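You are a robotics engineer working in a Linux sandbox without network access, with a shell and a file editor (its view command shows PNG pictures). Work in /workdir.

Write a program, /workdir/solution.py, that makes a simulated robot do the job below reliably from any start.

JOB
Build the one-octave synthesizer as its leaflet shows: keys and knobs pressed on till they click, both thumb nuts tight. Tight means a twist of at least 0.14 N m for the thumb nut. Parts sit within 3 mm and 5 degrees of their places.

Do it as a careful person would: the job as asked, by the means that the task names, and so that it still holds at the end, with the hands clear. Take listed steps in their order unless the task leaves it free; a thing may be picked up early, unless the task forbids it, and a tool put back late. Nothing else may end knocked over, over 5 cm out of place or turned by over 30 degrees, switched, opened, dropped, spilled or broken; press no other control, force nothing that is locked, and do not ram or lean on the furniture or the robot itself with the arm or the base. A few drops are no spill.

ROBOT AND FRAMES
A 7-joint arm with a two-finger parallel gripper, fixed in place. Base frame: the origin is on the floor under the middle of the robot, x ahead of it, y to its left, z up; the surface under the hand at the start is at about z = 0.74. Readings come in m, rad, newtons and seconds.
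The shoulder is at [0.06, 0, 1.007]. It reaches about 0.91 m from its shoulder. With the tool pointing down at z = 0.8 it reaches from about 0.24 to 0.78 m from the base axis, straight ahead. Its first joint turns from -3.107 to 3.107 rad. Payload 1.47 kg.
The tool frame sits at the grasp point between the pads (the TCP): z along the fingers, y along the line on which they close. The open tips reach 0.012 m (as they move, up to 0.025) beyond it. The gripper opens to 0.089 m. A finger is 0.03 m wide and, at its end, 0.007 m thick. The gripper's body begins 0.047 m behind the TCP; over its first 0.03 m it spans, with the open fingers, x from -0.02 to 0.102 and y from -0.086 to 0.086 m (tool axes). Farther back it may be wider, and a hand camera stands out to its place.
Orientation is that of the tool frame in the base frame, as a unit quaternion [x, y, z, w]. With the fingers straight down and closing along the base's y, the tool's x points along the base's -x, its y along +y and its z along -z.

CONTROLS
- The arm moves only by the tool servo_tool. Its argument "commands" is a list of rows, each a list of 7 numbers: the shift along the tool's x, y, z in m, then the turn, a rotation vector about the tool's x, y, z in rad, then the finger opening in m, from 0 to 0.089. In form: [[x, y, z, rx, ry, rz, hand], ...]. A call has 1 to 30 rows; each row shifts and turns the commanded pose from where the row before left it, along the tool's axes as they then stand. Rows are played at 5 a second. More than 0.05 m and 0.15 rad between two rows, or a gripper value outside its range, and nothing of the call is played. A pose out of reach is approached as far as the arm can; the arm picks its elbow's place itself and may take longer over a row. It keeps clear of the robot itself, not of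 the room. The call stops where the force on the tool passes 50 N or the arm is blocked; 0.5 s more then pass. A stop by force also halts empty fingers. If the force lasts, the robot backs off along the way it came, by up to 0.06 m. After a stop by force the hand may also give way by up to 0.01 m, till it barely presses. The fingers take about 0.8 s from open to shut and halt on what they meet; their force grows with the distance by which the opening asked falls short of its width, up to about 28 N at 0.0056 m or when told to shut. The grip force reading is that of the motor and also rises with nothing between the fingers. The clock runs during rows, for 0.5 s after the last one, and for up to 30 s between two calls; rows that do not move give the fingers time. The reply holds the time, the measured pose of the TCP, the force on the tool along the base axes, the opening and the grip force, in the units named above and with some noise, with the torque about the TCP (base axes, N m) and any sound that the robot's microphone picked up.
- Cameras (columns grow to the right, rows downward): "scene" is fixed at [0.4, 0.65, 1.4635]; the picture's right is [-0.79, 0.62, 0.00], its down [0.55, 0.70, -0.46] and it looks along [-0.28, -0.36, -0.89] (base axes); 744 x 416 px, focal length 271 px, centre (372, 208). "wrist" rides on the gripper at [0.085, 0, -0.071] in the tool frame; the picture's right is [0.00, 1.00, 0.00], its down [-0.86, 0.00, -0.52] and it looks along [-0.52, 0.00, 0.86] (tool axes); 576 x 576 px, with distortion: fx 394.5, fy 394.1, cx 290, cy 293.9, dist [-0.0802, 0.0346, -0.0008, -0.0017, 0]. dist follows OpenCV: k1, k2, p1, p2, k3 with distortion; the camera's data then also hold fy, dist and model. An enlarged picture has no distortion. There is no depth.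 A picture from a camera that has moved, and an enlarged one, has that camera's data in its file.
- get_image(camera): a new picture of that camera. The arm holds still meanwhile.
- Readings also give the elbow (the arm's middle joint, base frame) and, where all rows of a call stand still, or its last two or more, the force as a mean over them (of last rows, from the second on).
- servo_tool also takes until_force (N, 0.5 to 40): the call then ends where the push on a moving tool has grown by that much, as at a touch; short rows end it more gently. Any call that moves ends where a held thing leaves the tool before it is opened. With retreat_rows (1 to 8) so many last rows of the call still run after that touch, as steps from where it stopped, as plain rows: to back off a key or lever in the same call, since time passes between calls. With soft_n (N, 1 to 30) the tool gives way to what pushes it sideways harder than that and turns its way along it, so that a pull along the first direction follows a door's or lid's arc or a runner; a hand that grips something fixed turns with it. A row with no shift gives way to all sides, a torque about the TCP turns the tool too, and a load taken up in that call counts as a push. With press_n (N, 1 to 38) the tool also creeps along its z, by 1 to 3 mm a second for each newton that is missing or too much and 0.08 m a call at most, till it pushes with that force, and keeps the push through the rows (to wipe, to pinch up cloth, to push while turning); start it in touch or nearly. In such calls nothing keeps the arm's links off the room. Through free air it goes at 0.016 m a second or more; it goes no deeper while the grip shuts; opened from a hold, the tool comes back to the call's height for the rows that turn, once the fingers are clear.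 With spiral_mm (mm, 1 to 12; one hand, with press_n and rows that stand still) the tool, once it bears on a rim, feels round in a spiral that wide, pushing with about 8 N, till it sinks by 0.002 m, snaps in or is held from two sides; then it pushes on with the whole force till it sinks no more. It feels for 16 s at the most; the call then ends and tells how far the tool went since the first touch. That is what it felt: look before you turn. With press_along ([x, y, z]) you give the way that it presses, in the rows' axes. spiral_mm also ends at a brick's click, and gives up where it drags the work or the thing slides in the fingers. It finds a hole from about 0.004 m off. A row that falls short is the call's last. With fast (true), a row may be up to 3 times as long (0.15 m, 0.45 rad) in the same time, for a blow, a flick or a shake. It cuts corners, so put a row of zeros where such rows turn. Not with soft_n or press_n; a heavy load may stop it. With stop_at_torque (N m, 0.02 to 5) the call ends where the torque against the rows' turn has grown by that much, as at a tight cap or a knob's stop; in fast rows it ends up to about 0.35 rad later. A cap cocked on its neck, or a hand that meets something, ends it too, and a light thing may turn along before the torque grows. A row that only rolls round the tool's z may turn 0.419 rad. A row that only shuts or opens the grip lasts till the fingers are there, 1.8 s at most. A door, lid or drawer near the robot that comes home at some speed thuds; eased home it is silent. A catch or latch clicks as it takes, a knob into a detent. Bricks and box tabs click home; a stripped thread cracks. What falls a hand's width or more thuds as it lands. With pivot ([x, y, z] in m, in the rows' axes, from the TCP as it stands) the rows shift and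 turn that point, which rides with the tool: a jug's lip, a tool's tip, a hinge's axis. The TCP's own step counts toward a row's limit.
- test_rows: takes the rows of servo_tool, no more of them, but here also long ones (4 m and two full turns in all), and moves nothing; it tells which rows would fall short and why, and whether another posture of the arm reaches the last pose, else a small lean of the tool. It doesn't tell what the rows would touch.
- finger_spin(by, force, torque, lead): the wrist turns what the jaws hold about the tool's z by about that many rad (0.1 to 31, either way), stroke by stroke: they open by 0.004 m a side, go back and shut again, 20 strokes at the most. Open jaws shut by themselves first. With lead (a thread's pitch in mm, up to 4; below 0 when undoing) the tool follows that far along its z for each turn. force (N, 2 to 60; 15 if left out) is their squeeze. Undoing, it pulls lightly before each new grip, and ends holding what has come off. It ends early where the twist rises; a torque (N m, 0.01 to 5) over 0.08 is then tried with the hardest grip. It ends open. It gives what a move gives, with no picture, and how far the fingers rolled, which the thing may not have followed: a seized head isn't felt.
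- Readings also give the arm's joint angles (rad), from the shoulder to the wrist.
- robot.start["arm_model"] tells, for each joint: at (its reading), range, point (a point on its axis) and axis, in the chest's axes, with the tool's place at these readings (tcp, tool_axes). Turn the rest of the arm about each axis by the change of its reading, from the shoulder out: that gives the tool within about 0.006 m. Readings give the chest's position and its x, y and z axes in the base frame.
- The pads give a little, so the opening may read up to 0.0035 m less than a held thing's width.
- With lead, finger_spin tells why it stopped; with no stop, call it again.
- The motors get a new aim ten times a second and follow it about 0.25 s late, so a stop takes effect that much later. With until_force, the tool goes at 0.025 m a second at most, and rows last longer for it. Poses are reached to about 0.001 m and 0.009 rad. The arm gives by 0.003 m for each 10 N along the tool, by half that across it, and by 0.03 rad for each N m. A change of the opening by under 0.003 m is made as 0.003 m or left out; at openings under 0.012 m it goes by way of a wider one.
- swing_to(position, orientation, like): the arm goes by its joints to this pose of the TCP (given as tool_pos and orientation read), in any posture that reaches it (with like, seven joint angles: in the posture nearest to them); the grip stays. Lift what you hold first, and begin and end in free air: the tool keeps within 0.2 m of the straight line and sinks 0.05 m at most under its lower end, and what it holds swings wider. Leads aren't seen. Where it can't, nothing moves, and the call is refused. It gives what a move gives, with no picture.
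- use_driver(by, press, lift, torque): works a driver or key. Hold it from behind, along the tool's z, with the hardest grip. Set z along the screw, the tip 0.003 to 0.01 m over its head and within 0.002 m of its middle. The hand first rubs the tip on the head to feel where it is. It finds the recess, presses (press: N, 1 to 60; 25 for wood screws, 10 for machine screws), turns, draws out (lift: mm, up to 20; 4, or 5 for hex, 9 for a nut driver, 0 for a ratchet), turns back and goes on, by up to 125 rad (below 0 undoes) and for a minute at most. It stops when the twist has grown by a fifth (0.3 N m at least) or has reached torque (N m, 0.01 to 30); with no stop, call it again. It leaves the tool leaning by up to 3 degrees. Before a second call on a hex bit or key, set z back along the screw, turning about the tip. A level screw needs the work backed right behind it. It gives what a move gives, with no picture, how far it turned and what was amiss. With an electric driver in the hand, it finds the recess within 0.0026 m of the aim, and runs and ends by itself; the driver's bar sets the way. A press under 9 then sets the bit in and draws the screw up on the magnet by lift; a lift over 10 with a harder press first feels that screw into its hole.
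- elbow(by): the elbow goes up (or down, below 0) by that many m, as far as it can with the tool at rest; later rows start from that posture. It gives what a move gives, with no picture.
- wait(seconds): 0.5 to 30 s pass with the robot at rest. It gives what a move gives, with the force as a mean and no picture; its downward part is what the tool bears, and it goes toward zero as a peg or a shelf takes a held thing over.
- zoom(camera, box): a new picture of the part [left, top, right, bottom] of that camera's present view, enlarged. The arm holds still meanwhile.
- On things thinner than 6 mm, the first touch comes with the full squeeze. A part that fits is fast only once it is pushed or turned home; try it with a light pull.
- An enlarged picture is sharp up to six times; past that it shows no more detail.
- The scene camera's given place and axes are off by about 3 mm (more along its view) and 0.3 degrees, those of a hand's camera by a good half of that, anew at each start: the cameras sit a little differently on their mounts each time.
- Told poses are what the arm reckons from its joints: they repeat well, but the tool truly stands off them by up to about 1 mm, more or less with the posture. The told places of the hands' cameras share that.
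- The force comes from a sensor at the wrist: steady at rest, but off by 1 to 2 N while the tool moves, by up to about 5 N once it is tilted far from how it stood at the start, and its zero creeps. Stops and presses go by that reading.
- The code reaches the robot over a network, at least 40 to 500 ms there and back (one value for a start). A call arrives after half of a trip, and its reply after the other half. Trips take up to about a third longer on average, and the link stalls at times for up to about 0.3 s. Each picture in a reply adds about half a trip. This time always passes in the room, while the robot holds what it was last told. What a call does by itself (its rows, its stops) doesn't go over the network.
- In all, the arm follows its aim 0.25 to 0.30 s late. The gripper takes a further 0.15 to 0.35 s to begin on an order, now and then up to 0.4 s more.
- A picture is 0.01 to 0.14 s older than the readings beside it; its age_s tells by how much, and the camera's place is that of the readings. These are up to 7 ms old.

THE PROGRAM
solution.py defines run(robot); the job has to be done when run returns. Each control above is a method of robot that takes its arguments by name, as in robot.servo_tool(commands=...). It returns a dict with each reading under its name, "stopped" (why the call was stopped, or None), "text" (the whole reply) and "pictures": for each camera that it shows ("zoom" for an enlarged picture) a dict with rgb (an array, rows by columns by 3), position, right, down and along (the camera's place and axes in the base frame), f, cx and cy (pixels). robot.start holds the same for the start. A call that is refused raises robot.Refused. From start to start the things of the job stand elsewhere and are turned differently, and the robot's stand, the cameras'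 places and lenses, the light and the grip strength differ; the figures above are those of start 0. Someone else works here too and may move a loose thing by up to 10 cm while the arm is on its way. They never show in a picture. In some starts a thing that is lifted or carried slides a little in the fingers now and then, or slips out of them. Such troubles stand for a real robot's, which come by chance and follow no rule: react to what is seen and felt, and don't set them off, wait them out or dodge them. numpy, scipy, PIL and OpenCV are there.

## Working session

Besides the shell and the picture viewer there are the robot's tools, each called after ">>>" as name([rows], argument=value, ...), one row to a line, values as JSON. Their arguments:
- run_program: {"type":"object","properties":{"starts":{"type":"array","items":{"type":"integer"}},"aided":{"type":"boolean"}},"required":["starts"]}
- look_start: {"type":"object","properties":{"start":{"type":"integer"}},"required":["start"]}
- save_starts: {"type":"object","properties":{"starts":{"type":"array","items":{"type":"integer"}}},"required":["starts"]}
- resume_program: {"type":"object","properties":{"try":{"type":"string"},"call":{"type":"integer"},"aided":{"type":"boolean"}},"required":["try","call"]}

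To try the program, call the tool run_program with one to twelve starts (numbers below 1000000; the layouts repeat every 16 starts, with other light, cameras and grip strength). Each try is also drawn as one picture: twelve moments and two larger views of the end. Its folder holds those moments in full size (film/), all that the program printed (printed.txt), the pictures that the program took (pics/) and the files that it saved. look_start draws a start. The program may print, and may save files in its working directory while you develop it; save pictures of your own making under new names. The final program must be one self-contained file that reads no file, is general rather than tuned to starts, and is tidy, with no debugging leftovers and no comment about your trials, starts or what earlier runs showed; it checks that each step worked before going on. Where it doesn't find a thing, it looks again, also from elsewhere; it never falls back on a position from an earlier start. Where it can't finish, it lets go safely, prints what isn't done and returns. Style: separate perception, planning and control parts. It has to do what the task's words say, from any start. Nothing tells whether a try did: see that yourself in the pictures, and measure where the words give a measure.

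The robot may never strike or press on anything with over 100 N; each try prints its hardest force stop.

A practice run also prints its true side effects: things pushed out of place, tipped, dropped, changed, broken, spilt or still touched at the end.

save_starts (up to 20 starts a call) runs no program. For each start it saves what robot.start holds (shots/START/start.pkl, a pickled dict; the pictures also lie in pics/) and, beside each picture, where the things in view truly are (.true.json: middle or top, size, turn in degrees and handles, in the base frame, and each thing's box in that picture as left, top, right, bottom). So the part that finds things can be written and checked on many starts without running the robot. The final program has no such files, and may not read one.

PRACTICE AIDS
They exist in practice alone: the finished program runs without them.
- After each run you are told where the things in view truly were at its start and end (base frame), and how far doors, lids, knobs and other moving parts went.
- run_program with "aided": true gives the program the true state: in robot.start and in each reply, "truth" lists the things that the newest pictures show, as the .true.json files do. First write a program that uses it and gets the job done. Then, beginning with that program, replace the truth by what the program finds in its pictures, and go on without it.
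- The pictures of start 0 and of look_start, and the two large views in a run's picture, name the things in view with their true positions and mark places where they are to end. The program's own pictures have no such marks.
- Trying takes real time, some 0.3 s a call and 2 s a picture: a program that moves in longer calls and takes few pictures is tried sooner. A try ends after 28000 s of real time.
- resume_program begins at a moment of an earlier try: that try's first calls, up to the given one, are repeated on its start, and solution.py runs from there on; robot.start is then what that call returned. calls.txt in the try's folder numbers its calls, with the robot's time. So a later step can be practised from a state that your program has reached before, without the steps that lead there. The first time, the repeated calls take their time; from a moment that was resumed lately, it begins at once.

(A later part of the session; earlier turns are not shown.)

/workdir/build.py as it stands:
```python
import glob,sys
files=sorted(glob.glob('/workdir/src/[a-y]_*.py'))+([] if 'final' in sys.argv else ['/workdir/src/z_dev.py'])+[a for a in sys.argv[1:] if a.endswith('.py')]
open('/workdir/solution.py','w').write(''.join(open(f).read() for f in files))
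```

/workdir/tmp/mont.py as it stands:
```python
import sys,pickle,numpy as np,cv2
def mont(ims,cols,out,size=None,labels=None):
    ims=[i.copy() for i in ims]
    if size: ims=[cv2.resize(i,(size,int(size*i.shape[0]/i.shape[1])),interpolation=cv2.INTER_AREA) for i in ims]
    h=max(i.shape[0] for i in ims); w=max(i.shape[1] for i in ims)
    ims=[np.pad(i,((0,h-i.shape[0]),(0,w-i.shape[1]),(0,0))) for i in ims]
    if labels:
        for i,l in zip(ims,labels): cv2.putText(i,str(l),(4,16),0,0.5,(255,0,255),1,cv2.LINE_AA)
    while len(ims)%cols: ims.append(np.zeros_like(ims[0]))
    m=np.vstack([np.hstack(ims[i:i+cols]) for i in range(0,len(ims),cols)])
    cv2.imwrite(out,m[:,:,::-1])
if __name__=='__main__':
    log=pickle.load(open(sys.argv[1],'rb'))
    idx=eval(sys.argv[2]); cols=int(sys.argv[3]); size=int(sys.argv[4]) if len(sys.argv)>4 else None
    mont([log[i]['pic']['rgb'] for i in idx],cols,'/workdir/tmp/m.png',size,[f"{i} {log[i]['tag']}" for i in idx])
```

>>> run_program(starts=[2038,3065,3157,3163,3135,3142,3172,3158,3029,3114,3199,3196], aided=true)

```text
start 2038: the program ran to its end; ended at 1867 s after 1097 calls; force stops 0; side effects: none; picture: runs/056_start2038/film.png
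truly, at the start (base frame, m): knob panel middle [0.432, -0.351, 0.746], turned -99.0 degrees; black piano key middle [0.311, -0.136, 0.746], turned -43.0 degrees; black piano key middle [0.31, -0.317, 0.746], turned 58.0 degrees; black piano key middle [0.436, -0.573, 0.746], turned -50.0 degrees; black piano key middle [0.321, -0.423, 0.746], turned 30.0 degrees; black piano key middle [0.561, -0.412, 0.746], turned 152.0 degrees; white cf piano key middle [0.546, 0.129, 0.749], turned 95.0 degrees; white dga piano key middle [0.466, 0.281, 0.749], turned -98.0 degrees; white eb piano key middle [0.408, 0.145, 0.749], turned -161.0 degrees; white cf piano key middle [0.323, 0.242, 0.749], turned 178.0 degrees; white dga piano key middle [0.697, 0.269, 0.749], turned -166.0 degrees; white dga piano key middle [0.582, -0.016, 0.749], turned 0.0 degrees; white eb piano key middle [0.532, 0.185, 0.749], turned -86.0 degrees; white end piano key middle [0.3, 0.052, 0.749], turned -171.0 degrees; thumb nut middle [0.332, 0.152, 0.747], turned -27.0 degrees; thumb nut middle [0.61, -0.243, 0.747], turned -48.0 degrees
truly, at the end (base frame, m): knob panel middle [0.511, -0.09, 0.781], turned -90.0 degrees; black piano key middle [0.466, -0.019, 0.77], turned -90.0 degrees; black piano key middle [0.466, -0.043, 0.77], turned -90.0 degrees; black piano key middle [0.465, -0.137, 0.77], turned -91.0 degrees; black piano key middle [0.466, -0.09, 0.77], turned -90.0 degrees; black piano key middle [0.466, -0.113, 0.77], turned -90.0 degrees; white cf piano key middle [0.444, -0.078, 0.765], turned -90.0 degrees; white dga piano key middle [0.444, -0.125, 0.765], turned -90.0 degrees; white eb piano key middle [0.444, -0.055, 0.765], turned -90.0 degrees; white cf piano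 key middle [0.444, -0.008, 0.765], turned -90.0 degrees; white dga piano key middle [0.444, -0.102, 0.765], turned -90.0 degrees; white dga piano key middle [0.444, -0.031, 0.765], turned -90.0 degrees; white eb piano key middle [0.444, -0.149, 0.765], turned -90.0 degrees; white end piano key middle [0.444, -0.172, 0.765], turned -90.0 degrees; thumb nut middle [0.516, -0.197, 0.794], turned -95.0 degrees; thumb nut middle [0.517, 0.016, 0.794], turned -26.0 degrees
black key 5: there is no free way | white key 5 (G): the fingers didn't get the DGA key | The synthesizer is built. | cpu 81.06944531900001

start 3065: the program ran to its end; ended at 1885 s after 1030 calls; force stops 0; side effects: none; picture: runs/056_start3065/film.png
truly, at the start (base frame, m): knob panel middle [0.638, 0.093, 0.746], turned -44.0 degrees; black piano key middle [0.422, 0.079, 0.746], turned -129.0 degrees; black piano key middle [0.532, -0.013, 0.746], turned -88.0 degrees; black piano key middle [0.808, 0.266, 0.746], turned 93.0 degrees; black piano key middle [0.736, 0.197, 0.746], turned -55.0 degrees; black piano key middle [0.613, -0.075, 0.746], turned 59.0 degrees; white cf piano key middle [0.284, 0.474, 0.749], turned -43.0 degrees; white dga piano key middle [0.284, 0.182, 0.749], turned -130.0 degrees; white eb piano key middle [0.199, 0.305, 0.749], turned 75.0 degrees; white cf piano key middle [0.146, 0.443, 0.749], turned -39.0 degrees; white dga piano key middle [0.24, 0.615, 0.749], turned 112.0 degrees; white dga piano key middle [0.338, 0.44, 0.749], turned 127.0 degrees; white eb piano key middle [0.278, 0.542, 0.749], turned -46.0 degrees; white end piano key middle [0.095, 0.518, 0.749], turned -5.0 degrees; thumb nut middle [0.322, 0.241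, 0.747], turned -95.0 degrees; thumb nut middle [0.408, 0.032, 0.747], turned -28.0 degrees
truly, at the end (base frame, m): knob panel middle [0.461, 0.332, 0.781], turned -46.0 degrees; black piano key middle [0.379, 0.351, 0.77], turned -45.0 degrees; black piano key middle [0.396, 0.334, 0.77], turned -46.0 degrees; black piano key middle [0.462, 0.267, 0.77], turned -45.0 degrees; black piano key middle [0.445, 0.284, 0.77], turned -45.0 degrees; black piano key middle [0.429, 0.301, 0.77], turned -45.0 degrees; white cf piano key middle [0.355, 0.344, 0.765], turned -46.0 degrees; white dga piano key middle [0.421, 0.277, 0.765], turned -46.0 degrees; white eb piano key middle [0.388, 0.311, 0.765], turned -45.0 degrees; white cf piano key middle [0.405, 0.294, 0.765], turned -45.0 degrees; white dga piano key middle [0.438, 0.26, 0.765], turned -46.0 degrees; white dga piano key middle [0.372, 0.327, 0.765], turned -46.0 degrees; white eb piano key middle [0.454, 0.244, 0.765], turned -45.0 degrees; white end piano key middle [0.471, 0.227, 0.765], turned -45.0 degrees; thumb nut middle [0.39, 0.412, 0.794], turned -113.0 degrees; thumb nut middle [0.54, 0.261, 0.794], turned -18.0 degrees
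The synthesizer is built. | cpu 73.93906982

start 3157: the program ran to its end; ended at 2079 s after 1097 calls; force stops 0; side effects: none; picture: runs/056_start3157/film.png
truly, at the start (base frame, m): knob panel middle [0.639, 0.132, 0.746], turned -48.0 degrees; black piano key middle [0.746, 0.147, 0.746], turned 3.0 degrees; black piano key middle [0.629, 0.013, 0.746], turned -71.0 degrees; black piano key middle [0.698, -0.044, 0.746], turned -34.0 degrees; black piano key middle [0.669, 0.31, 0.746], turned 168.0 degrees; black piano key middle [0.768, 0.262, 0.746], turned -19.0 degrees; white cf piano key middle [0.208, 0.663, 0.749], turned -47.0 degrees; white dga piano key middle [0.183, 0.445, 0.749], turned -41.0 degrees; white eb piano key middle [0.325, 0.279, 0.749], turned 43.0 degrees; white cf piano key middle [0.092, 0.519, 0.749], turned -81.0 degrees; white dga piano key middle [0.358, 0.642, 0.749], turned 28.0 degrees; white dga piano key middle [0.399, 0.503, 0.749], turned -44.0 degrees; white eb piano key middle [0.32, 0.531, 0.749], turned -63.0 degrees; white end piano key middle [0.282, 0.377, 0.749], turned -46.0 degrees; thumb nut middle [0.573, 0.389, 0.747], turned 14.0 degrees; thumb nut middle [0.27, 0.43, 0.747], turned 82.0 degrees
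truly, at the end (base frame, m): knob panel middle [0.495, 0.368, 0.781], turned -45.0 degrees; black piano key middle [0.481, 0.32, 0.77], turned -46.0 degrees; black piano key middle [0.414, 0.386, 0.77], turned -45.0 degrees; black piano key middle [0.497, 0.303, 0.77], turned -45.0 degrees; black piano key middle [0.431, 0.37, 0.77], turned -45.0 degrees; black piano key middle [0.464, 0.336, 0.77], turned -46.0 degrees; white cf piano key middle [0.44, 0.329, 0.765], turned -45.0 degrees; white dga piano key middle [0.457, 0.313, 0.765], turned -45.0 degrees; white eb piano key middle [0.424, 0.346, 0.765], turned -45.0 degrees; white cf piano key middle [0.391, 0.379, 0.765], turned -45.0 degrees; white dga piano key middle [0.474, 0.296, 0.765], turned -45.0 degrees; white dga piano key middle [0.407, 0.363, 0.765], turned -45.0 degrees; white eb piano key middle [0.49, 0.279, 0.765], turned -45.0 degrees; white end piano key middle [0.507, 0.263, 0.765], turned -45.0 degrees; thumb nut middle [0.425, 0.448, 0.794], turned -1.0 degrees; thumb nut middle [0.575, 0.297, 0.794], turned 41.0 degrees
white key 6 (A): the fingers didn't get the DGA key | The synthesizer is built. | cpu 79.24582749700001

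start 3163: the program ran to its end; ended at 2144 s after 1057 calls; force stops 0; side effects: none; picture: runs/056_start3163/film.png
truly, at the start (base frame, m): knob panel middle [0.634, 0.075, 0.746], turned 131.0 degrees; black piano key middle [0.407, 0.104, 0.746], turned 159.0 degrees; black piano key middle [0.508, 0.111, 0.746], turned -126.0 degrees; black piano key middle [0.605, 0.21, 0.746], turned 75.0 degrees; black piano key middle [0.821, 0.125, 0.746], turned 105.0 degrees; black piano key middle [0.692, 0.13, 0.746], turned -142.0 degrees; white cf piano key middle [0.307, 0.483, 0.749], turned -41.0 degrees; white dga piano key middle [0.19, 0.439, 0.749], turned -47.0 degrees; white eb piano key middle [0.289, 0.221, 0.749], turned -163.0 degrees; white cf piano key middle [0.111, 0.476, 0.749], turned 105.0 degrees; white dga piano key middle [0.219, 0.643, 0.749], turned 90.0 degrees; white dga piano key middle [0.351, 0.452, 0.749], turned -37.0 degrees; white eb piano key middle [0.287, 0.564, 0.749], turned 164.0 degrees; white end piano key middle [0.193, 0.381, 0.749], turned -45.0 degrees; thumb nut middle [0.105, 0.359, 0.747], turned 75.0 degrees; thumb nut middle [0.279, 0.393, 0.747], turned 120.0 degrees
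truly, at the end (base frame, m): knob panel middle [0.462, 0.333, 0.781], turned -46.0 degrees; black piano key middle [0.38, 0.351, 0.77], turned -45.0 degrees; black piano key middle [0.396, 0.334, 0.77], turned -45.0 degrees; black piano key middle [0.446, 0.284, 0.77], turned -45.0 degrees; black piano key middle [0.462, 0.268, 0.77], turned -46.0 degrees; black piano key middle [0.429, 0.301, 0.77], turned -45.0 degrees; white cf piano key middle [0.356, 0.344, 0.765], turned -45.0 degrees; white dga piano key middle [0.372, 0.328, 0.765], turned -45.0 degrees; white eb piano key middle [0.389, 0.311, 0.765], turned -45.0 degrees; white cf piano key middle [0.405, 0.294, 0.765], turned -45.0 degrees; white dga piano key middle [0.422, 0.277, 0.765], turned -45.0 degrees; white dga piano key middle [0.439, 0.261, 0.765], turned -45.0 degrees; white eb piano key middle [0.455, 0.244, 0.765], turned -45.0 degrees; white end piano key middle [0.472, 0.227, 0.765], turned -46.0 degrees; thumb nut middle [0.54, 0.261, 0.794], turned -3.0 degrees; thumb nut middle [0.39, 0.412, 0.794], turned 91.0 degrees
white key 2 (D): the fingers didn't get the DGA key | red knob: there is no free way | The synthesizer is built. | cpu 93.039172493

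start 3135: the program ran to its end; ended at 2019 s after 1061 calls; force stops 0; side effects: none; picture: runs/056_start3135/film.png
truly, at the start (base frame, m): knob panel middle [0.583, 0.208, 0.746], turned -45.0 degrees; black piano key middle [0.586, 0.306, 0.746], turned 38.0 degrees; black piano key middle [0.532, 0.128, 0.746], turned 37.0 degrees; black piano key middle [0.472, 0.089, 0.746], turned 26.0 degrees; black piano key middle [0.785, 0.122, 0.746], turned -105.0 degrees; black piano key middle [0.597, 0.026, 0.746], turned 29.0 degrees; white cf piano key middle [0.041, 0.612, 0.749], turned 130.0 degrees; white dga piano key middle [0.148, 0.739, 0.749], turned 142.0 degrees; white eb piano key middle [0.195, 0.383, 0.749], turned 15.0 degrees; white cf piano key middle [0.079, 0.577, 0.749], turned -38.0 degrees; white dga piano key middle [0.291, 0.529, 0.749], turned 121.0 degrees; white dga piano key middle [0.371, 0.601, 0.749], turned -146.0 degrees; white eb piano key middle [0.249, 0.67, 0.749], turned -75.0 degrees; white end piano key middle [0.141, 0.506, 0.749], turned 6.0 degrees; thumb nut middle [0.428, 0.16, 0.747], turned -87.0 degrees; thumb nut middle [0.445, 0.224, 0.747], turned 94.0 degrees
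truly, at the end (base frame, m): knob panel middle [0.426, 0.439, 0.781], turned -45.0 degrees; black piano key middle [0.427, 0.374, 0.77], turned -45.0 degrees; black piano key middle [0.344, 0.457, 0.77], turned -45.0 degrees; black piano key middle [0.36, 0.44, 0.77], turned -46.0 degrees; black piano key middle [0.41, 0.39, 0.77], turned -45.0 degrees; black piano key middle [0.394, 0.407, 0.77], turned -46.0 degrees; white cf piano key middle [0.37, 0.4, 0.765], turned -45.0 degrees; white dga piano key middle [0.403, 0.367, 0.765], turned -45.0 degrees; white eb piano key middle [0.353, 0.417, 0.765], turned -45.0 degrees; white cf piano key middle [0.32, 0.45, 0.765], turned -45.0 degrees; white dga piano key middle [0.386, 0.383, 0.765], turned -45.0 degrees; white dga piano key middle [0.337, 0.433, 0.765], turned -45.0 degrees; white eb piano key middle [0.42, 0.35, 0.765], turned -45.0 degrees; white end piano key middle [0.436, 0.333, 0.765], turned -45.0 degrees; thumb nut middle [0.505, 0.367, 0.794], turned -103.0 degrees; thumb nut middle [0.354, 0.518, 0.794], turned 82.0 degrees
black key 5: the fingers met something beside the black key | The synthesizer is built. | cpu 77.991825597

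start 3142: the program ran to its end; ended at 1838 s after 1058 calls; force stops 0; side effects: none; picture: runs/056_start3142/film.png
truly, at the start (base frame, m): knob panel middle [0.432, -0.351, 0.746], turned -99.0 degrees; black piano key middle [0.311, -0.136, 0.746], turned -43.0 degrees; black piano key middle [0.31, -0.317, 0.746], turned 58.0 degrees; black piano key middle [0.436, -0.573, 0.746], turned -50.0 degrees; black piano key middle [0.321, -0.423, 0.746], turned 30.0 degrees; black piano key middle [0.561, -0.412, 0.746], turned 152.0 degrees; white cf piano key middle [0.546, 0.129, 0.749], turned 95.0 degrees; white dga piano key middle [0.466, 0.281, 0.749], turned -98.0 degrees; white eb piano key middle [0.408, 0.145, 0.749], turned -161.0 degrees; white cf piano key middle [0.323, 0.242, 0.749], turned 178.0 degrees; white dga piano key middle [0.697, 0.269, 0.749], turned -166.0 degrees; white dga piano key middle [0.582, -0.016, 0.749], turned 0.0 degrees; white eb piano key middle [0.532, 0.185, 0.749], turned -86.0 degrees; white end piano key middle [0.3, 0.052, 0.749], turned -171.0 degrees; thumb nut middle [0.332, 0.152, 0.747], turned -27.0 degrees; thumb nut middle [0.61, -0.243, 0.747], turned -48.0 degrees
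truly, at the end (base frame, m): knob panel middle [0.511, -0.09, 0.781], turned -90.0 degrees; black piano key middle [0.466, -0.019, 0.77], turned -90.0 degrees; black piano key middle [0.466, -0.043, 0.77], turned -91.0 degrees; black piano key middle [0.466, -0.137, 0.77], turned -90.0 degrees; black piano key middle [0.466, -0.09, 0.77], turned -90.0 degrees; black piano key middle [0.466, -0.113, 0.77], turned -90.0 degrees; white cf piano key middle [0.444, -0.078, 0.765], turned -90.0 degrees; white dga piano key middle [0.444, -0.102, 0.765], turned -90.0 degrees; white eb piano key middle [0.444, -0.055, 0.765], turned -90.0 degrees; white cf piano key middle [0.444, -0.008, 0.765], turned -90.0 degrees; white dga piano key middle [0.444, -0.125, 0.765], turned -90.0 degrees; white dga piano key middle [0.444, -0.031, 0.765], turned -90.0 degrees; white eb piano key middle [0.444, -0.149, 0.765], turned -90.0 degrees; white end piano key middle [0.444, -0.172, 0.765], turned -90.0 degrees; thumb nut middle [0.517, -0.197, 0.794], turned -87.0 degrees; thumb nut middle [0.517, 0.016, 0.794], turned -24.0 degrees
black key 5: there is no free way | The synthesizer is built. | cpu 71.61486495899999

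start 3172: the program ran to its end; ended at 2030 s after 1009 calls; force stops 0; side effects: none; picture: runs/056_start3172/film.png
truly, at the start (base frame, m): knob panel middle [0.471, -0.444, 0.746], turned -92.0 degrees; black piano key middle [0.38, -0.525, 0.746], turned -108.0 degrees; black piano key middle [0.346, -0.383, 0.746], turned -162.0 degrees; black piano key middle [0.348, -0.297, 0.746], turned 102.0 degrees; black piano key middle [0.399, -0.438, 0.746], turned 176.0 degrees; black piano key middle [0.562, -0.531, 0.746], turned -30.0 degrees; white cf piano key middle [0.264, 0.007, 0.749], turned -176.0 degrees; white dga piano key middle [0.384, 0.269, 0.749], turned 66.0 degrees; white eb piano key middle [0.36, 0.009, 0.749], turned -87.0 degrees; white cf piano key middle [0.401, 0.104, 0.749], turned -92.0 degrees; white dga piano key middle [0.564, 0.157, 0.749], turned 10.0 degrees; white dga piano key middle [0.55, 0.033, 0.749], turned -98.0 degrees; white eb piano key middle [0.516, 0.266, 0.749], turned -105.0 degrees; white end piano key middle [0.443, 0.18, 0.749], turned 119.0 degrees; thumb nut middle [0.34, -0.217, 0.747], turned 142.0 degrees; thumb nut middle [0.296, -0.384, 0.747], turned 132.0 degrees
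truly, at the end (base frame, m): knob panel middle [0.51, -0.14, 0.781], turned -90.0 degrees; black piano key middle [0.466, -0.163, 0.77], turned -90.0 degrees; black piano key middle [0.466, -0.093, 0.77], turned -90.0 degrees; black piano key middle [0.466, -0.069, 0.77], turned -89.0 degrees; black piano key middle [0.466, -0.14, 0.77], turned -90.0 degrees; black piano key middle [0.466, -0.187, 0.77], turned -90.0 degrees; white cf piano key middle [0.444, -0.128, 0.765], turned -90.0 degrees; white dga piano key middle [0.444, -0.175, 0.765], turned -90.0 degrees; white eb piano key middle [0.444, -0.105, 0.765], turned -90.0 degrees; white cf piano key middle [0.444, -0.058, 0.765], turned -90.0 degrees; white dga piano key middle [0.444, -0.152, 0.765], turned -90.0 degrees; white dga piano key middle [0.444, -0.081, 0.765], turned -90.0 degrees; white eb piano key middle [0.444, -0.199, 0.765], turned -90.0 degrees; white end piano key middle [0.445, -0.222, 0.765], turned -90.0 degrees; thumb nut middle [0.516, -0.033, 0.794], turned 143.0 degrees; thumb nut middle [0.517, -0.246, 0.794], turned 161.0 degrees
The synthesizer is built. | cpu 74.960598313

start 3158: the program ran to its end; ended at 1903 s after 1150 calls; force stops 0; side effects: none; picture: runs/056_start3158/film.png
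truly, at the start (base frame, m): knob panel middle [0.432, -0.351, 0.746], turned -99.0 degrees; black piano key middle [0.311, -0.136, 0.746], turned -43.0 degrees; black piano key middle [0.31, -0.317, 0.746], turned 58.0 degrees; black piano key middle [0.436, -0.573, 0.746], turned -50.0 degrees; black piano key middle [0.321, -0.423, 0.746], turned 30.0 degrees; black piano key middle [0.561, -0.412, 0.746], turned 152.0 degrees; white cf piano key middle [0.546, 0.129, 0.749], turned 95.0 degrees; white dga piano key middle [0.466, 0.281, 0.749], turned -98.0 degrees; white eb piano key middle [0.408, 0.145, 0.749], turned -161.0 degrees; white cf piano key middle [0.323, 0.242, 0.749], turned 178.0 degrees; white dga piano key middle [0.697, 0.269, 0.749], turned -166.0 degrees; white dga piano key middle [0.582, -0.016, 0.749], turned 0.0 degrees; white eb piano key middle [0.532, 0.185, 0.749], turned -86.0 degrees; white end piano key middle [0.3, 0.052, 0.749], turned -171.0 degrees; thumb nut middle [0.332, 0.152, 0.747], turned -27.0 degrees; thumb nut middle [0.61, -0.243, 0.747], turned -48.0 degrees
truly, at the end (base frame, m): knob panel middle [0.511, -0.09, 0.781], turned -90.0 degrees; black piano key middle [0.466, -0.02, 0.77], turned -90.0 degrees; black piano key middle [0.466, -0.043, 0.77], turned -90.0 degrees; black piano key middle [0.466, -0.137, 0.77], turned -90.0 degrees; black piano key middle [0.466, -0.09, 0.77], turned -90.0 degrees; black piano key middle [0.466, -0.114, 0.77], turned -91.0 degrees; white cf piano key middle [0.445, -0.078, 0.765], turned -90.0 degrees; white dga piano key middle [0.445, -0.102, 0.765], turned -90.0 degrees; white eb piano key middle [0.445, -0.055, 0.765], turned -90.0 degrees; white cf piano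 key middle [0.445, -0.008, 0.765], turned -90.0 degrees; white dga piano key middle [0.444, -0.125, 0.765], turned -90.0 degrees; white dga piano key middle [0.445, -0.031, 0.765], turned -90.0 degrees; white eb piano key middle [0.444, -0.149, 0.765], turned -90.0 degrees; white end piano key middle [0.444, -0.172, 0.765], turned -90.0 degrees; thumb nut middle [0.517, -0.197, 0.794], turned -82.0 degrees; thumb nut middle [0.517, 0.016, 0.794], turned -20.0 degrees
black key 5: there is no free way | white key 3 (E): the EB key isn't where it was seen | The synthesizer is built. | cpu 168.251043395

start 3029: the program ran to its end; ended at 1789 s after 1101 calls; force stops 0; side effects: none; picture: runs/056_start3029/film.png
truly, at the start (base frame, m): knob panel middle [0.639, 0.132, 0.746], turned -48.0 degrees; black piano key middle [0.746, 0.147, 0.746], turned 3.0 degrees; black piano key middle [0.629, 0.013, 0.746], turned -71.0 degrees; black piano key middle [0.698, -0.044, 0.746], turned -34.0 degrees; black piano key middle [0.669, 0.31, 0.746], turned 168.0 degrees; black piano key middle [0.768, 0.262, 0.746], turned -19.0 degrees; white cf piano key middle [0.208, 0.663, 0.749], turned -47.0 degrees; white dga piano key middle [0.183, 0.445, 0.749], turned -41.0 degrees; white eb piano key middle [0.325, 0.279, 0.749], turned 43.0 degrees; white cf piano key middle [0.092, 0.519, 0.749], turned -81.0 degrees; white dga piano key middle [0.358, 0.642, 0.749], turned 28.0 degrees; white dga piano key middle [0.399, 0.503, 0.749], turned -44.0 degrees; white eb piano key middle [0.32, 0.531, 0.749], turned -63.0 degrees; white end piano key middle [0.282, 0.377, 0.749], turned -46.0 degrees; thumb nut middle [0.27, 0.43, 0.747],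 turned 82.0 degrees; red knob middle [0.573, -0.037, 0.749], turned 84.0 degrees
truly, at the end (base frame, m): knob panel middle [0.497, 0.368, 0.781], turned -45.0 degrees; black piano key middle [0.481, 0.32, 0.77], turned -46.0 degrees; black piano key middle [0.415, 0.387, 0.77], turned -45.0 degrees; black piano key middle [0.498, 0.303, 0.77], turned -44.0 degrees; black piano key middle [0.431, 0.37, 0.77], turned -46.0 degrees; black piano key middle [0.464, 0.337, 0.77], turned -45.0 degrees; white cf piano key middle [0.441, 0.33, 0.765], turned -45.0 degrees; white dga piano key middle [0.457, 0.313, 0.765], turned -45.0 degrees; white eb piano key middle [0.424, 0.346, 0.765], turned -45.0 degrees; white cf piano key middle [0.391, 0.38, 0.765], turned -45.0 degrees; white dga piano key middle [0.474, 0.296, 0.765], turned -45.0 degrees; white dga piano key middle [0.408, 0.363, 0.765], turned -45.0 degrees; white eb piano key middle [0.49, 0.279, 0.765], turned -45.0 degrees; white end piano key middle [0.507, 0.263, 0.765], turned -46.0 degrees; thumb nut middle [0.425, 0.448, 0.794], turned -3.0 degrees; thumb nut middle [0.575, 0.297, 0.794], turned 40.0 degrees
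black key 4: there is no free way | black key 4: there is no free way | white key 7 (B): the fingers didn't get the EB key | The synthesizer is built. | cpu 81.30365589600001

start 3114: the program ran to its end; ended at 1820 s after 989 calls; force stops 0; side effects: none; picture: runs/056_start3114/film.png
truly, at the start (base frame, m): knob panel middle [0.659, 0.104, 0.746], turned 68.0 degrees; black piano key middle [0.471, 0.432, 0.746], turned 83.0 degrees; black piano key middle [0.691, -0.032, 0.746], turned 138.0 degrees; black piano key middle [0.791, -0.017, 0.746], turned 158.0 degrees; black piano key middle [0.736, -0.113, 0.746], turned 134.0 degrees; black piano key middle [0.555, -0.09, 0.746], turned 63.0 degrees; white cf piano key middle [0.357, 0.419, 0.749], turned -42.0 degrees; white dga piano key middle [0.253, 0.415, 0.749], turned -36.0 degrees; white eb piano key middle [0.242, 0.273, 0.749], turned 63.0 degrees; white cf piano key middle [0.287, 0.661, 0.749], turned -45.0 degrees; white dga piano key middle [0.406, 0.649, 0.749], turned -27.0 degrees; white dga piano key middle [0.227, 0.545, 0.749], turned 3.0 degrees; white eb piano key middle [0.142, 0.458, 0.749], turned -10.0 degrees; white end piano key middle [0.404, 0.524, 0.749], turned -135.0 degrees; thumb nut middle [0.337, 0.19, 0.747], turned -58.0 degrees; thumb nut middle [0.5, 0.006, 0.747], turned -88.0 degrees
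truly, at the end (base frame, m): knob panel middle [0.496, 0.297, 0.781], turned -45.0 degrees; black piano key middle [0.497, 0.232, 0.77], turned -45.0 degrees; black piano key middle [0.431, 0.299, 0.77], turned -45.0 degrees; black piano key middle [0.464, 0.266, 0.77], turned -45.0 degrees; black piano key middle [0.481, 0.249, 0.77], turned -45.0 degrees; black piano key middle [0.414, 0.315, 0.77], turned -46.0 degrees; white cf piano key middle [0.391, 0.308, 0.765], turned -45.0 degrees; white dga piano key middle [0.407, 0.292, 0.765], turned -45.0 degrees; white eb piano key middle [0.424, 0.275, 0.765], turned -45.0 degrees; white cf piano key middle [0.44, 0.259, 0.765], turned -45.0 degrees; white dga piano key middle [0.473, 0.225, 0.765], turned -45.0 degrees; white dga piano key middle [0.457, 0.242, 0.765], turned -45.0 degrees; white eb piano key middle [0.49, 0.209, 0.765], turned -45.0 degrees; white end piano key middle [0.507, 0.192, 0.765], turned -45.0 degrees; thumb nut middle [0.425, 0.377, 0.794], turned -79.0 degrees; thumb nut middle [0.575, 0.226, 0.794], turned -76.0 degrees
The synthesizer is built. | cpu 71.00078406099999

start 3199: the program ran to its end; ended at 1919 s after 1057 calls; force stops 0; side effects: none; picture: runs/056_start3199/film.png
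truly, at the start (base frame, m): knob panel middle [0.583, 0.208, 0.746], turned -45.0 degrees; black piano key middle [0.586, 0.306, 0.746], turned 38.0 degrees; black piano key middle [0.532, 0.128, 0.746], turned 37.0 degrees; black piano key middle [0.472, 0.089, 0.746], turned 26.0 degrees; black piano key middle [0.785, 0.122, 0.746], turned -105.0 degrees; black piano key middle [0.597, 0.026, 0.746], turned 29.0 degrees; white cf piano key middle [0.041, 0.612, 0.749], turned 130.0 degrees; white dga piano key middle [0.148, 0.739, 0.749], turned 142.0 degrees; white eb piano key middle [0.195, 0.383, 0.749], turned 15.0 degrees; white cf piano key middle [0.079, 0.577, 0.749], turned -38.0 degrees; white dga piano key middle [0.291, 0.529, 0.749], turned 121.0 degrees; white dga piano key middle [0.371, 0.601, 0.749], turned -146.0 degrees; white eb piano key middle [0.249, 0.67, 0.749], turned -75.0 degrees; white end piano key middle [0.141, 0.506, 0.749], turned 6.0 degrees; thumb nut middle [0.428, 0.16, 0.747], turned -87.0 degrees; thumb nut middle [0.445, 0.224, 0.747], turned 94.0 degrees
truly, at the end (base frame, m): knob panel middle [0.425, 0.439, 0.781], turned -45.0 degrees; black piano key middle [0.427, 0.373, 0.77], turned -45.0 degrees; black piano key middle [0.343, 0.456, 0.77], turned -44.0 degrees; black piano key middle [0.36, 0.44, 0.77], turned -44.0 degrees; black piano key middle [0.41, 0.39, 0.77], turned -45.0 degrees; black piano key middle [0.393, 0.407, 0.77], turned -45.0 degrees; white cf piano key middle [0.37, 0.399, 0.765], turned -45.0 degrees; white dga piano key middle [0.403, 0.366, 0.765], turned -44.0 degrees; white eb piano key middle [0.353, 0.416, 0.765], turned -45.0 degrees; white cf piano key middle [0.32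, 0.449, 0.765], turned -45.0 degrees; white dga piano key middle [0.386, 0.383, 0.765], turned -45.0 degrees; white dga piano key middle [0.336, 0.432, 0.765], turned -44.0 degrees; white eb piano key middle [0.42, 0.35, 0.765], turned -45.0 degrees; white end piano key middle [0.437, 0.333, 0.765], turned -45.0 degrees; thumb nut middle [0.505, 0.368, 0.794], turned -102.0 degrees; thumb nut middle [0.353, 0.517, 0.794], turned 81.0 degrees
right thumb nut: the thumb nut isn't where it was seen | The synthesizer is built. | cpu 75.238459632

start 3196: the program ran to its end; ended at 2422 s after 1194 calls; force stops 0; side effects: none; picture: runs/056_start3196/film.png
truly, at the start (base frame, m): knob panel middle [0.489, -0.28, 0.746], turned -99.0 degrees; black piano key middle [0.3, -0.135, 0.754], turned -89.0 degrees; black piano key middle [0.313, -0.054, 0.746], turned 136.0 degrees; black piano key middle [0.364, -0.352, 0.746], turned -96.0 degrees; black piano key middle [0.688, -0.303, 0.746], turned -78.0 degrees; black piano key middle [0.312, -0.455, 0.746], turned -168.0 degrees; white cf piano key middle [0.376, 0.335, 0.749], turned -177.0 degrees; white dga piano key middle [0.306, 0.108, 0.749], turned 20.0 degrees; white eb piano key middle [0.356, 0.227, 0.749], turned -111.0 degrees; white cf piano key middle [0.499, 0.317, 0.749], turned -55.0 degrees; white dga piano key middle [0.47, 0.413, 0.749], turned -118.0 degrees; white dga piano key middle [0.497, 0.192, 0.749], turned -79.0 degrees; white eb piano key middle [0.683, 0.351, 0.749], turned 0.0 degrees; white end piano key middle [0.273, 0.344, 0.749], turned 2.0 degrees; thumb nut middle [0.355, -0.27, 0.747], turned 164.0 degrees; red knob middle [0.359, -0.219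, 0.749], turned -118.0 degrees
truly, at the end (base frame, m): knob panel middle [0.51, 0.01, 0.781], turned -90.0 degrees; black piano key middle [0.466, 0.08, 0.77], turned -90.0 degrees; black piano key middle [0.466, -0.014, 0.77], turned -90.0 degrees; black piano key middle [0.466, 0.057, 0.77], turned -90.0 degrees; black piano key middle [0.466, -0.037, 0.77], turned -90.0 degrees; black piano key middle [0.466, 0.01, 0.77], turned -90.0 degrees; white cf piano key middle [0.444, 0.021, 0.765], turned -90.0 degrees; white dga piano key middle [0.444, 0.068, 0.765], turned -90.0 degrees; white eb piano key middle [0.444, 0.045, 0.765], turned -90.0 degrees; white cf piano key middle [0.444, 0.092, 0.765], turned -90.0 degrees; white dga piano key middle [0.444, -0.026, 0.765], turned -90.0 degrees; white dga piano key middle [0.444, -0.002, 0.765], turned -90.0 degrees; white eb piano key middle [0.444, -0.049, 0.765], turned -90.0 degrees; white end piano key middle [0.444, -0.073, 0.765], turned -90.0 degrees; thumb nut middle [0.516, -0.097, 0.794], turned 165.0 degrees; thumb nut middle [0.516, 0.116, 0.794], turned -19.0 degrees
black key 3: the black key slipped out of the fingers | white key 7 (B): the EB key slipped out of the fingers | white key 7 (B): the EB key slipped out of the fingers | The synthesizer is built. | cpu 125.144513109
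```

```bash
cd /workdir && ls && ls src bak && python3 build.py final && wc -l solution.py && awk 'length>120' solution.py | wc -l && grep -n "print(\|truth\|open(" solution.py | head -40
```

```text
__pycache__
bak
build.py
pics
runs
shots
solution.py
src
start0
tmp
bak:
solution_030.py
solution_044.py
src_018
src_020
src_021
src_023
src_025
src_027
src_028
src_029
src_036
src_041
src_043
src_046

src:
a_geometry.py
b_kit.py
c_view.py
d_find.py
e_plan.py
f_control.py
g_job.py
z_dev.py
2355 solution.py
0
2314:                print(f"{step.name}: {trouble}")
2352:        print(f"Gave up: {trouble}")
2355:    print("Not done: " + ", ".join(left) if left else "The synthesizer is built.")
```

```bash
cd /workdir; ls runs 2>/dev/null | tail -5; cat tmp/end.py
```

```text
056_start3158
056_start3163
056_start3172
056_start3196
056_start3199
"""end.py RUNNO : last wrist picture of each start"""
import sys,glob,os,cv2; sys.path.insert(0,'/workdir/tmp')
from mont import mont
ims=[];labs=[]
for no in sys.argv[1:]:
  for r in sorted(glob.glob(f'/workdir/runs/{no}_*')):
    fs=sorted(glob.glob(r+'/pics/*_wrist.png'),key=lambda f:int(os.path.basename(f).split('_')[0]))
    ims.append(cv2.imread(fs[-2])[50:380,0:370,::-1].copy()); labs.append(r.split('start')[-1])
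mont(ims,4,'/workdir/tmp/m.png',None,labs)
```

```bash
cd /workdir && cp solution.py bak/solution_057.py && python3 -m pyflakes solution.py 2>&1 | head; python3 -c "import ast;ast.parse(open('solution.py').read())"; python3 tmp/end.py 056; sed -n 1,40p solution.py; grep -n "#" solution.py | head -100
```

```text
python3.13: No module named pyflakes
"""Builds the one-octave synthesizer from the parts that lie on the table.

The file has five parts: geometry, the kit, perception, planning and control; the job itself comes last.
Poses are 4 x 4 matrices in the base frame. Lengths are in metres, except in the drawings of shapes (mm).
"""
import re
from collections import Counter
from contextlib import suppress
from dataclasses import dataclass, replace
from functools import cache, cached_property
from itertools import product

import cv2
import numpy as np
from scipy import ndimage
from scipy.optimize import least_squares
from scipy.spatial.transform import Rotation

# ======================================================================================================
# Geometry
# ======================================================================================================

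MM = 0.001
DEG = np.pi / 180
TABLE_Z = 0.7402
TABLE_SIZE = 1.0, 0.68
UP = np.array([0.0, 0.0, 1.0])


def shift(x=0.0, y=0.0, z=0.0):
    pose = np.eye(4)
    pose[:3, 3] = x, y, z
    return pose


def turn(x=0.0, y=0.0, z=0.0):
    """The pose that turns by the rotation vector (x, y, z)."""
    pose = np.eye(4)
    pose[:3, :3] = cv2.Rodrigues(np.array([x, y, z], float))[0]
    return pose
19:# ======================================================================================================
20:# Geometry
21:# ======================================================================================================
195:    evidence: float = 0.0  # that it points the way its pose says, where its shape doesn't tell
253:# ======================================================================================================
254:# The kit. In the case's frame x runs to the right along the keyboard and y to the back, with the origin
255:# on the table under the middle of the rear row of pins. A part's origin is the middle of its underside.
256:# ======================================================================================================
302:# The room that the leaflet takes up; it leans back from the line y = 0.
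309:    pinch: tuple  # where the finger tips hold it, in its own frame
310:    yaws: tuple  # the directions of the camera side in that frame, in degrees
311:    hover: float  # just clear of everything under it
312:    engaged: float  # it only gets this low with its holes on their pins
314:    press_y: float = 0  # where it is pressed, from its middle
315:    forces: tuple = ()  # the pushes to try until it clicks
330:    place: tuple  # in the case's frame, mm
418:# ======================================================================================================
419:# Perception
420:# ======================================================================================================
427:        self.hand, self.load = None, []  # the hand and what it holds, where they stood for the picture
598:    support: float  # the share of its edges that the picture confirms
684:            warm = plain & ((view.tint[..., 1] > 0.13) | (view.smooth[..., 0] > 248))  # pale wood can pass for table
739:# Colours as View.tint measures them.
1028:        self.lengthwise = Rotation.from_euler("z", 90 * (kind == "panel"), degrees=True)  # lays its length along y
1096:            found.append(Fit(flat.thing, flat.support + 0.05))  # most parts end up flat on the table
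1143:        self.lost = None  # the kind of a part that has fallen or has been moved, until it turns up
1144:        self.suspects = []  # the poses that it could have
1145:        self.doubted = []  # places where a part couldn't be taken
1146:        self.portraits = []  # the case from above, as it looked after the last step
1232:# ======================================================================================================
1233:# Planning
1234:# ======================================================================================================
1238:LOOKING_GAP = 0.04  # the opening at which the fingers leave a part in plain view
1329:    tool: np.ndarray  # the tool's pose in the part's frame
1330:    width: float  # of what lies between the pads
1331:    middle: np.ndarray  # of what lies between the pads, in the part's frame
1333:    up: np.ndarray = None  # the part's axis that is to point up when it is set down; None to fit it at once
1334:    skew: tuple = (0, 0, 0)  # the turn that the closing fingers give the part, about its own axes
1336:    slide: np.ndarray = None  # for a part that is only touched on top: how far it is drawn along
1356:    if thing.kind in ROUND:  # the pads touch it only along its middle, and it pops out if that is near their rim
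1403:    if thing.kind in WHITE_ORDER:  # too long to be held by its ends, it goes by way of standing on its head
1412:    # A round part is taken more squarely, and tips the last bit by itself.
1418:        # A long part is held some way from the end on which it stands, or is going to stand.
1478:                if not thing.grounded:  # the closing pads square it up by themselves
1526:        self.failed = []  # poses of the tool that the arm turned out not to reach
1527:        self.crowded = []  # places where nothing more should be laid down
1632:        for thing in parts:  # up against the leaflet, the margin that its shape has is done without
1739:# ======================================================================================================
1740:# Control
1741:# ======================================================================================================
1764:        self.held = None  # a Thing, with its pose in the tool's frame
1765:        self.clicked = False  # since the last part was taken
1889:        self.looks += 1  # the camera's told place on the tool is averaged over all pictures
1896:# ======================================================================================================
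1897:# The job
1898:# ======================================================================================================
1900:NUT_TORQUE = 0.2  # N m, aimed at
1901:NUT_TIGHT = 0.16  # N m, accepted where the pads slip first; the job asks for 0.14
1902:THREAD_PITCH = 0.8  # mm
1903:SAFE_HOVER = 78  # mm; a part's underside this high clears everything on the case
1912:        self.grasp = None  # the last one made
1913:        self.lookouts = []  # the poses from which the case's portraits were taken
1922:    # Getting about
1949:    # Looking
2007:        for view in self.world.portraits:  # a stray part that is there already is blotted out
2025:    # Taking and laying down
2043:            # The end key is a plain bar; only its label tells which end goes to the back.
2127:        for pose in way.swivel[1:]:  # one by one, as a call may end where the panel turns in the fingers
2132:        # If it went along with the hand for a part of the swivel, it now hangs askew; the table evens that out.
2137:    # Fitting
2225:                # The arm yields outward under a push, so it aims a little inward to keep the case from sliding.
2269:    # The steps
2351:    except Exception as trouble:  # whatever it was, the hand has to end empty and clear
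```

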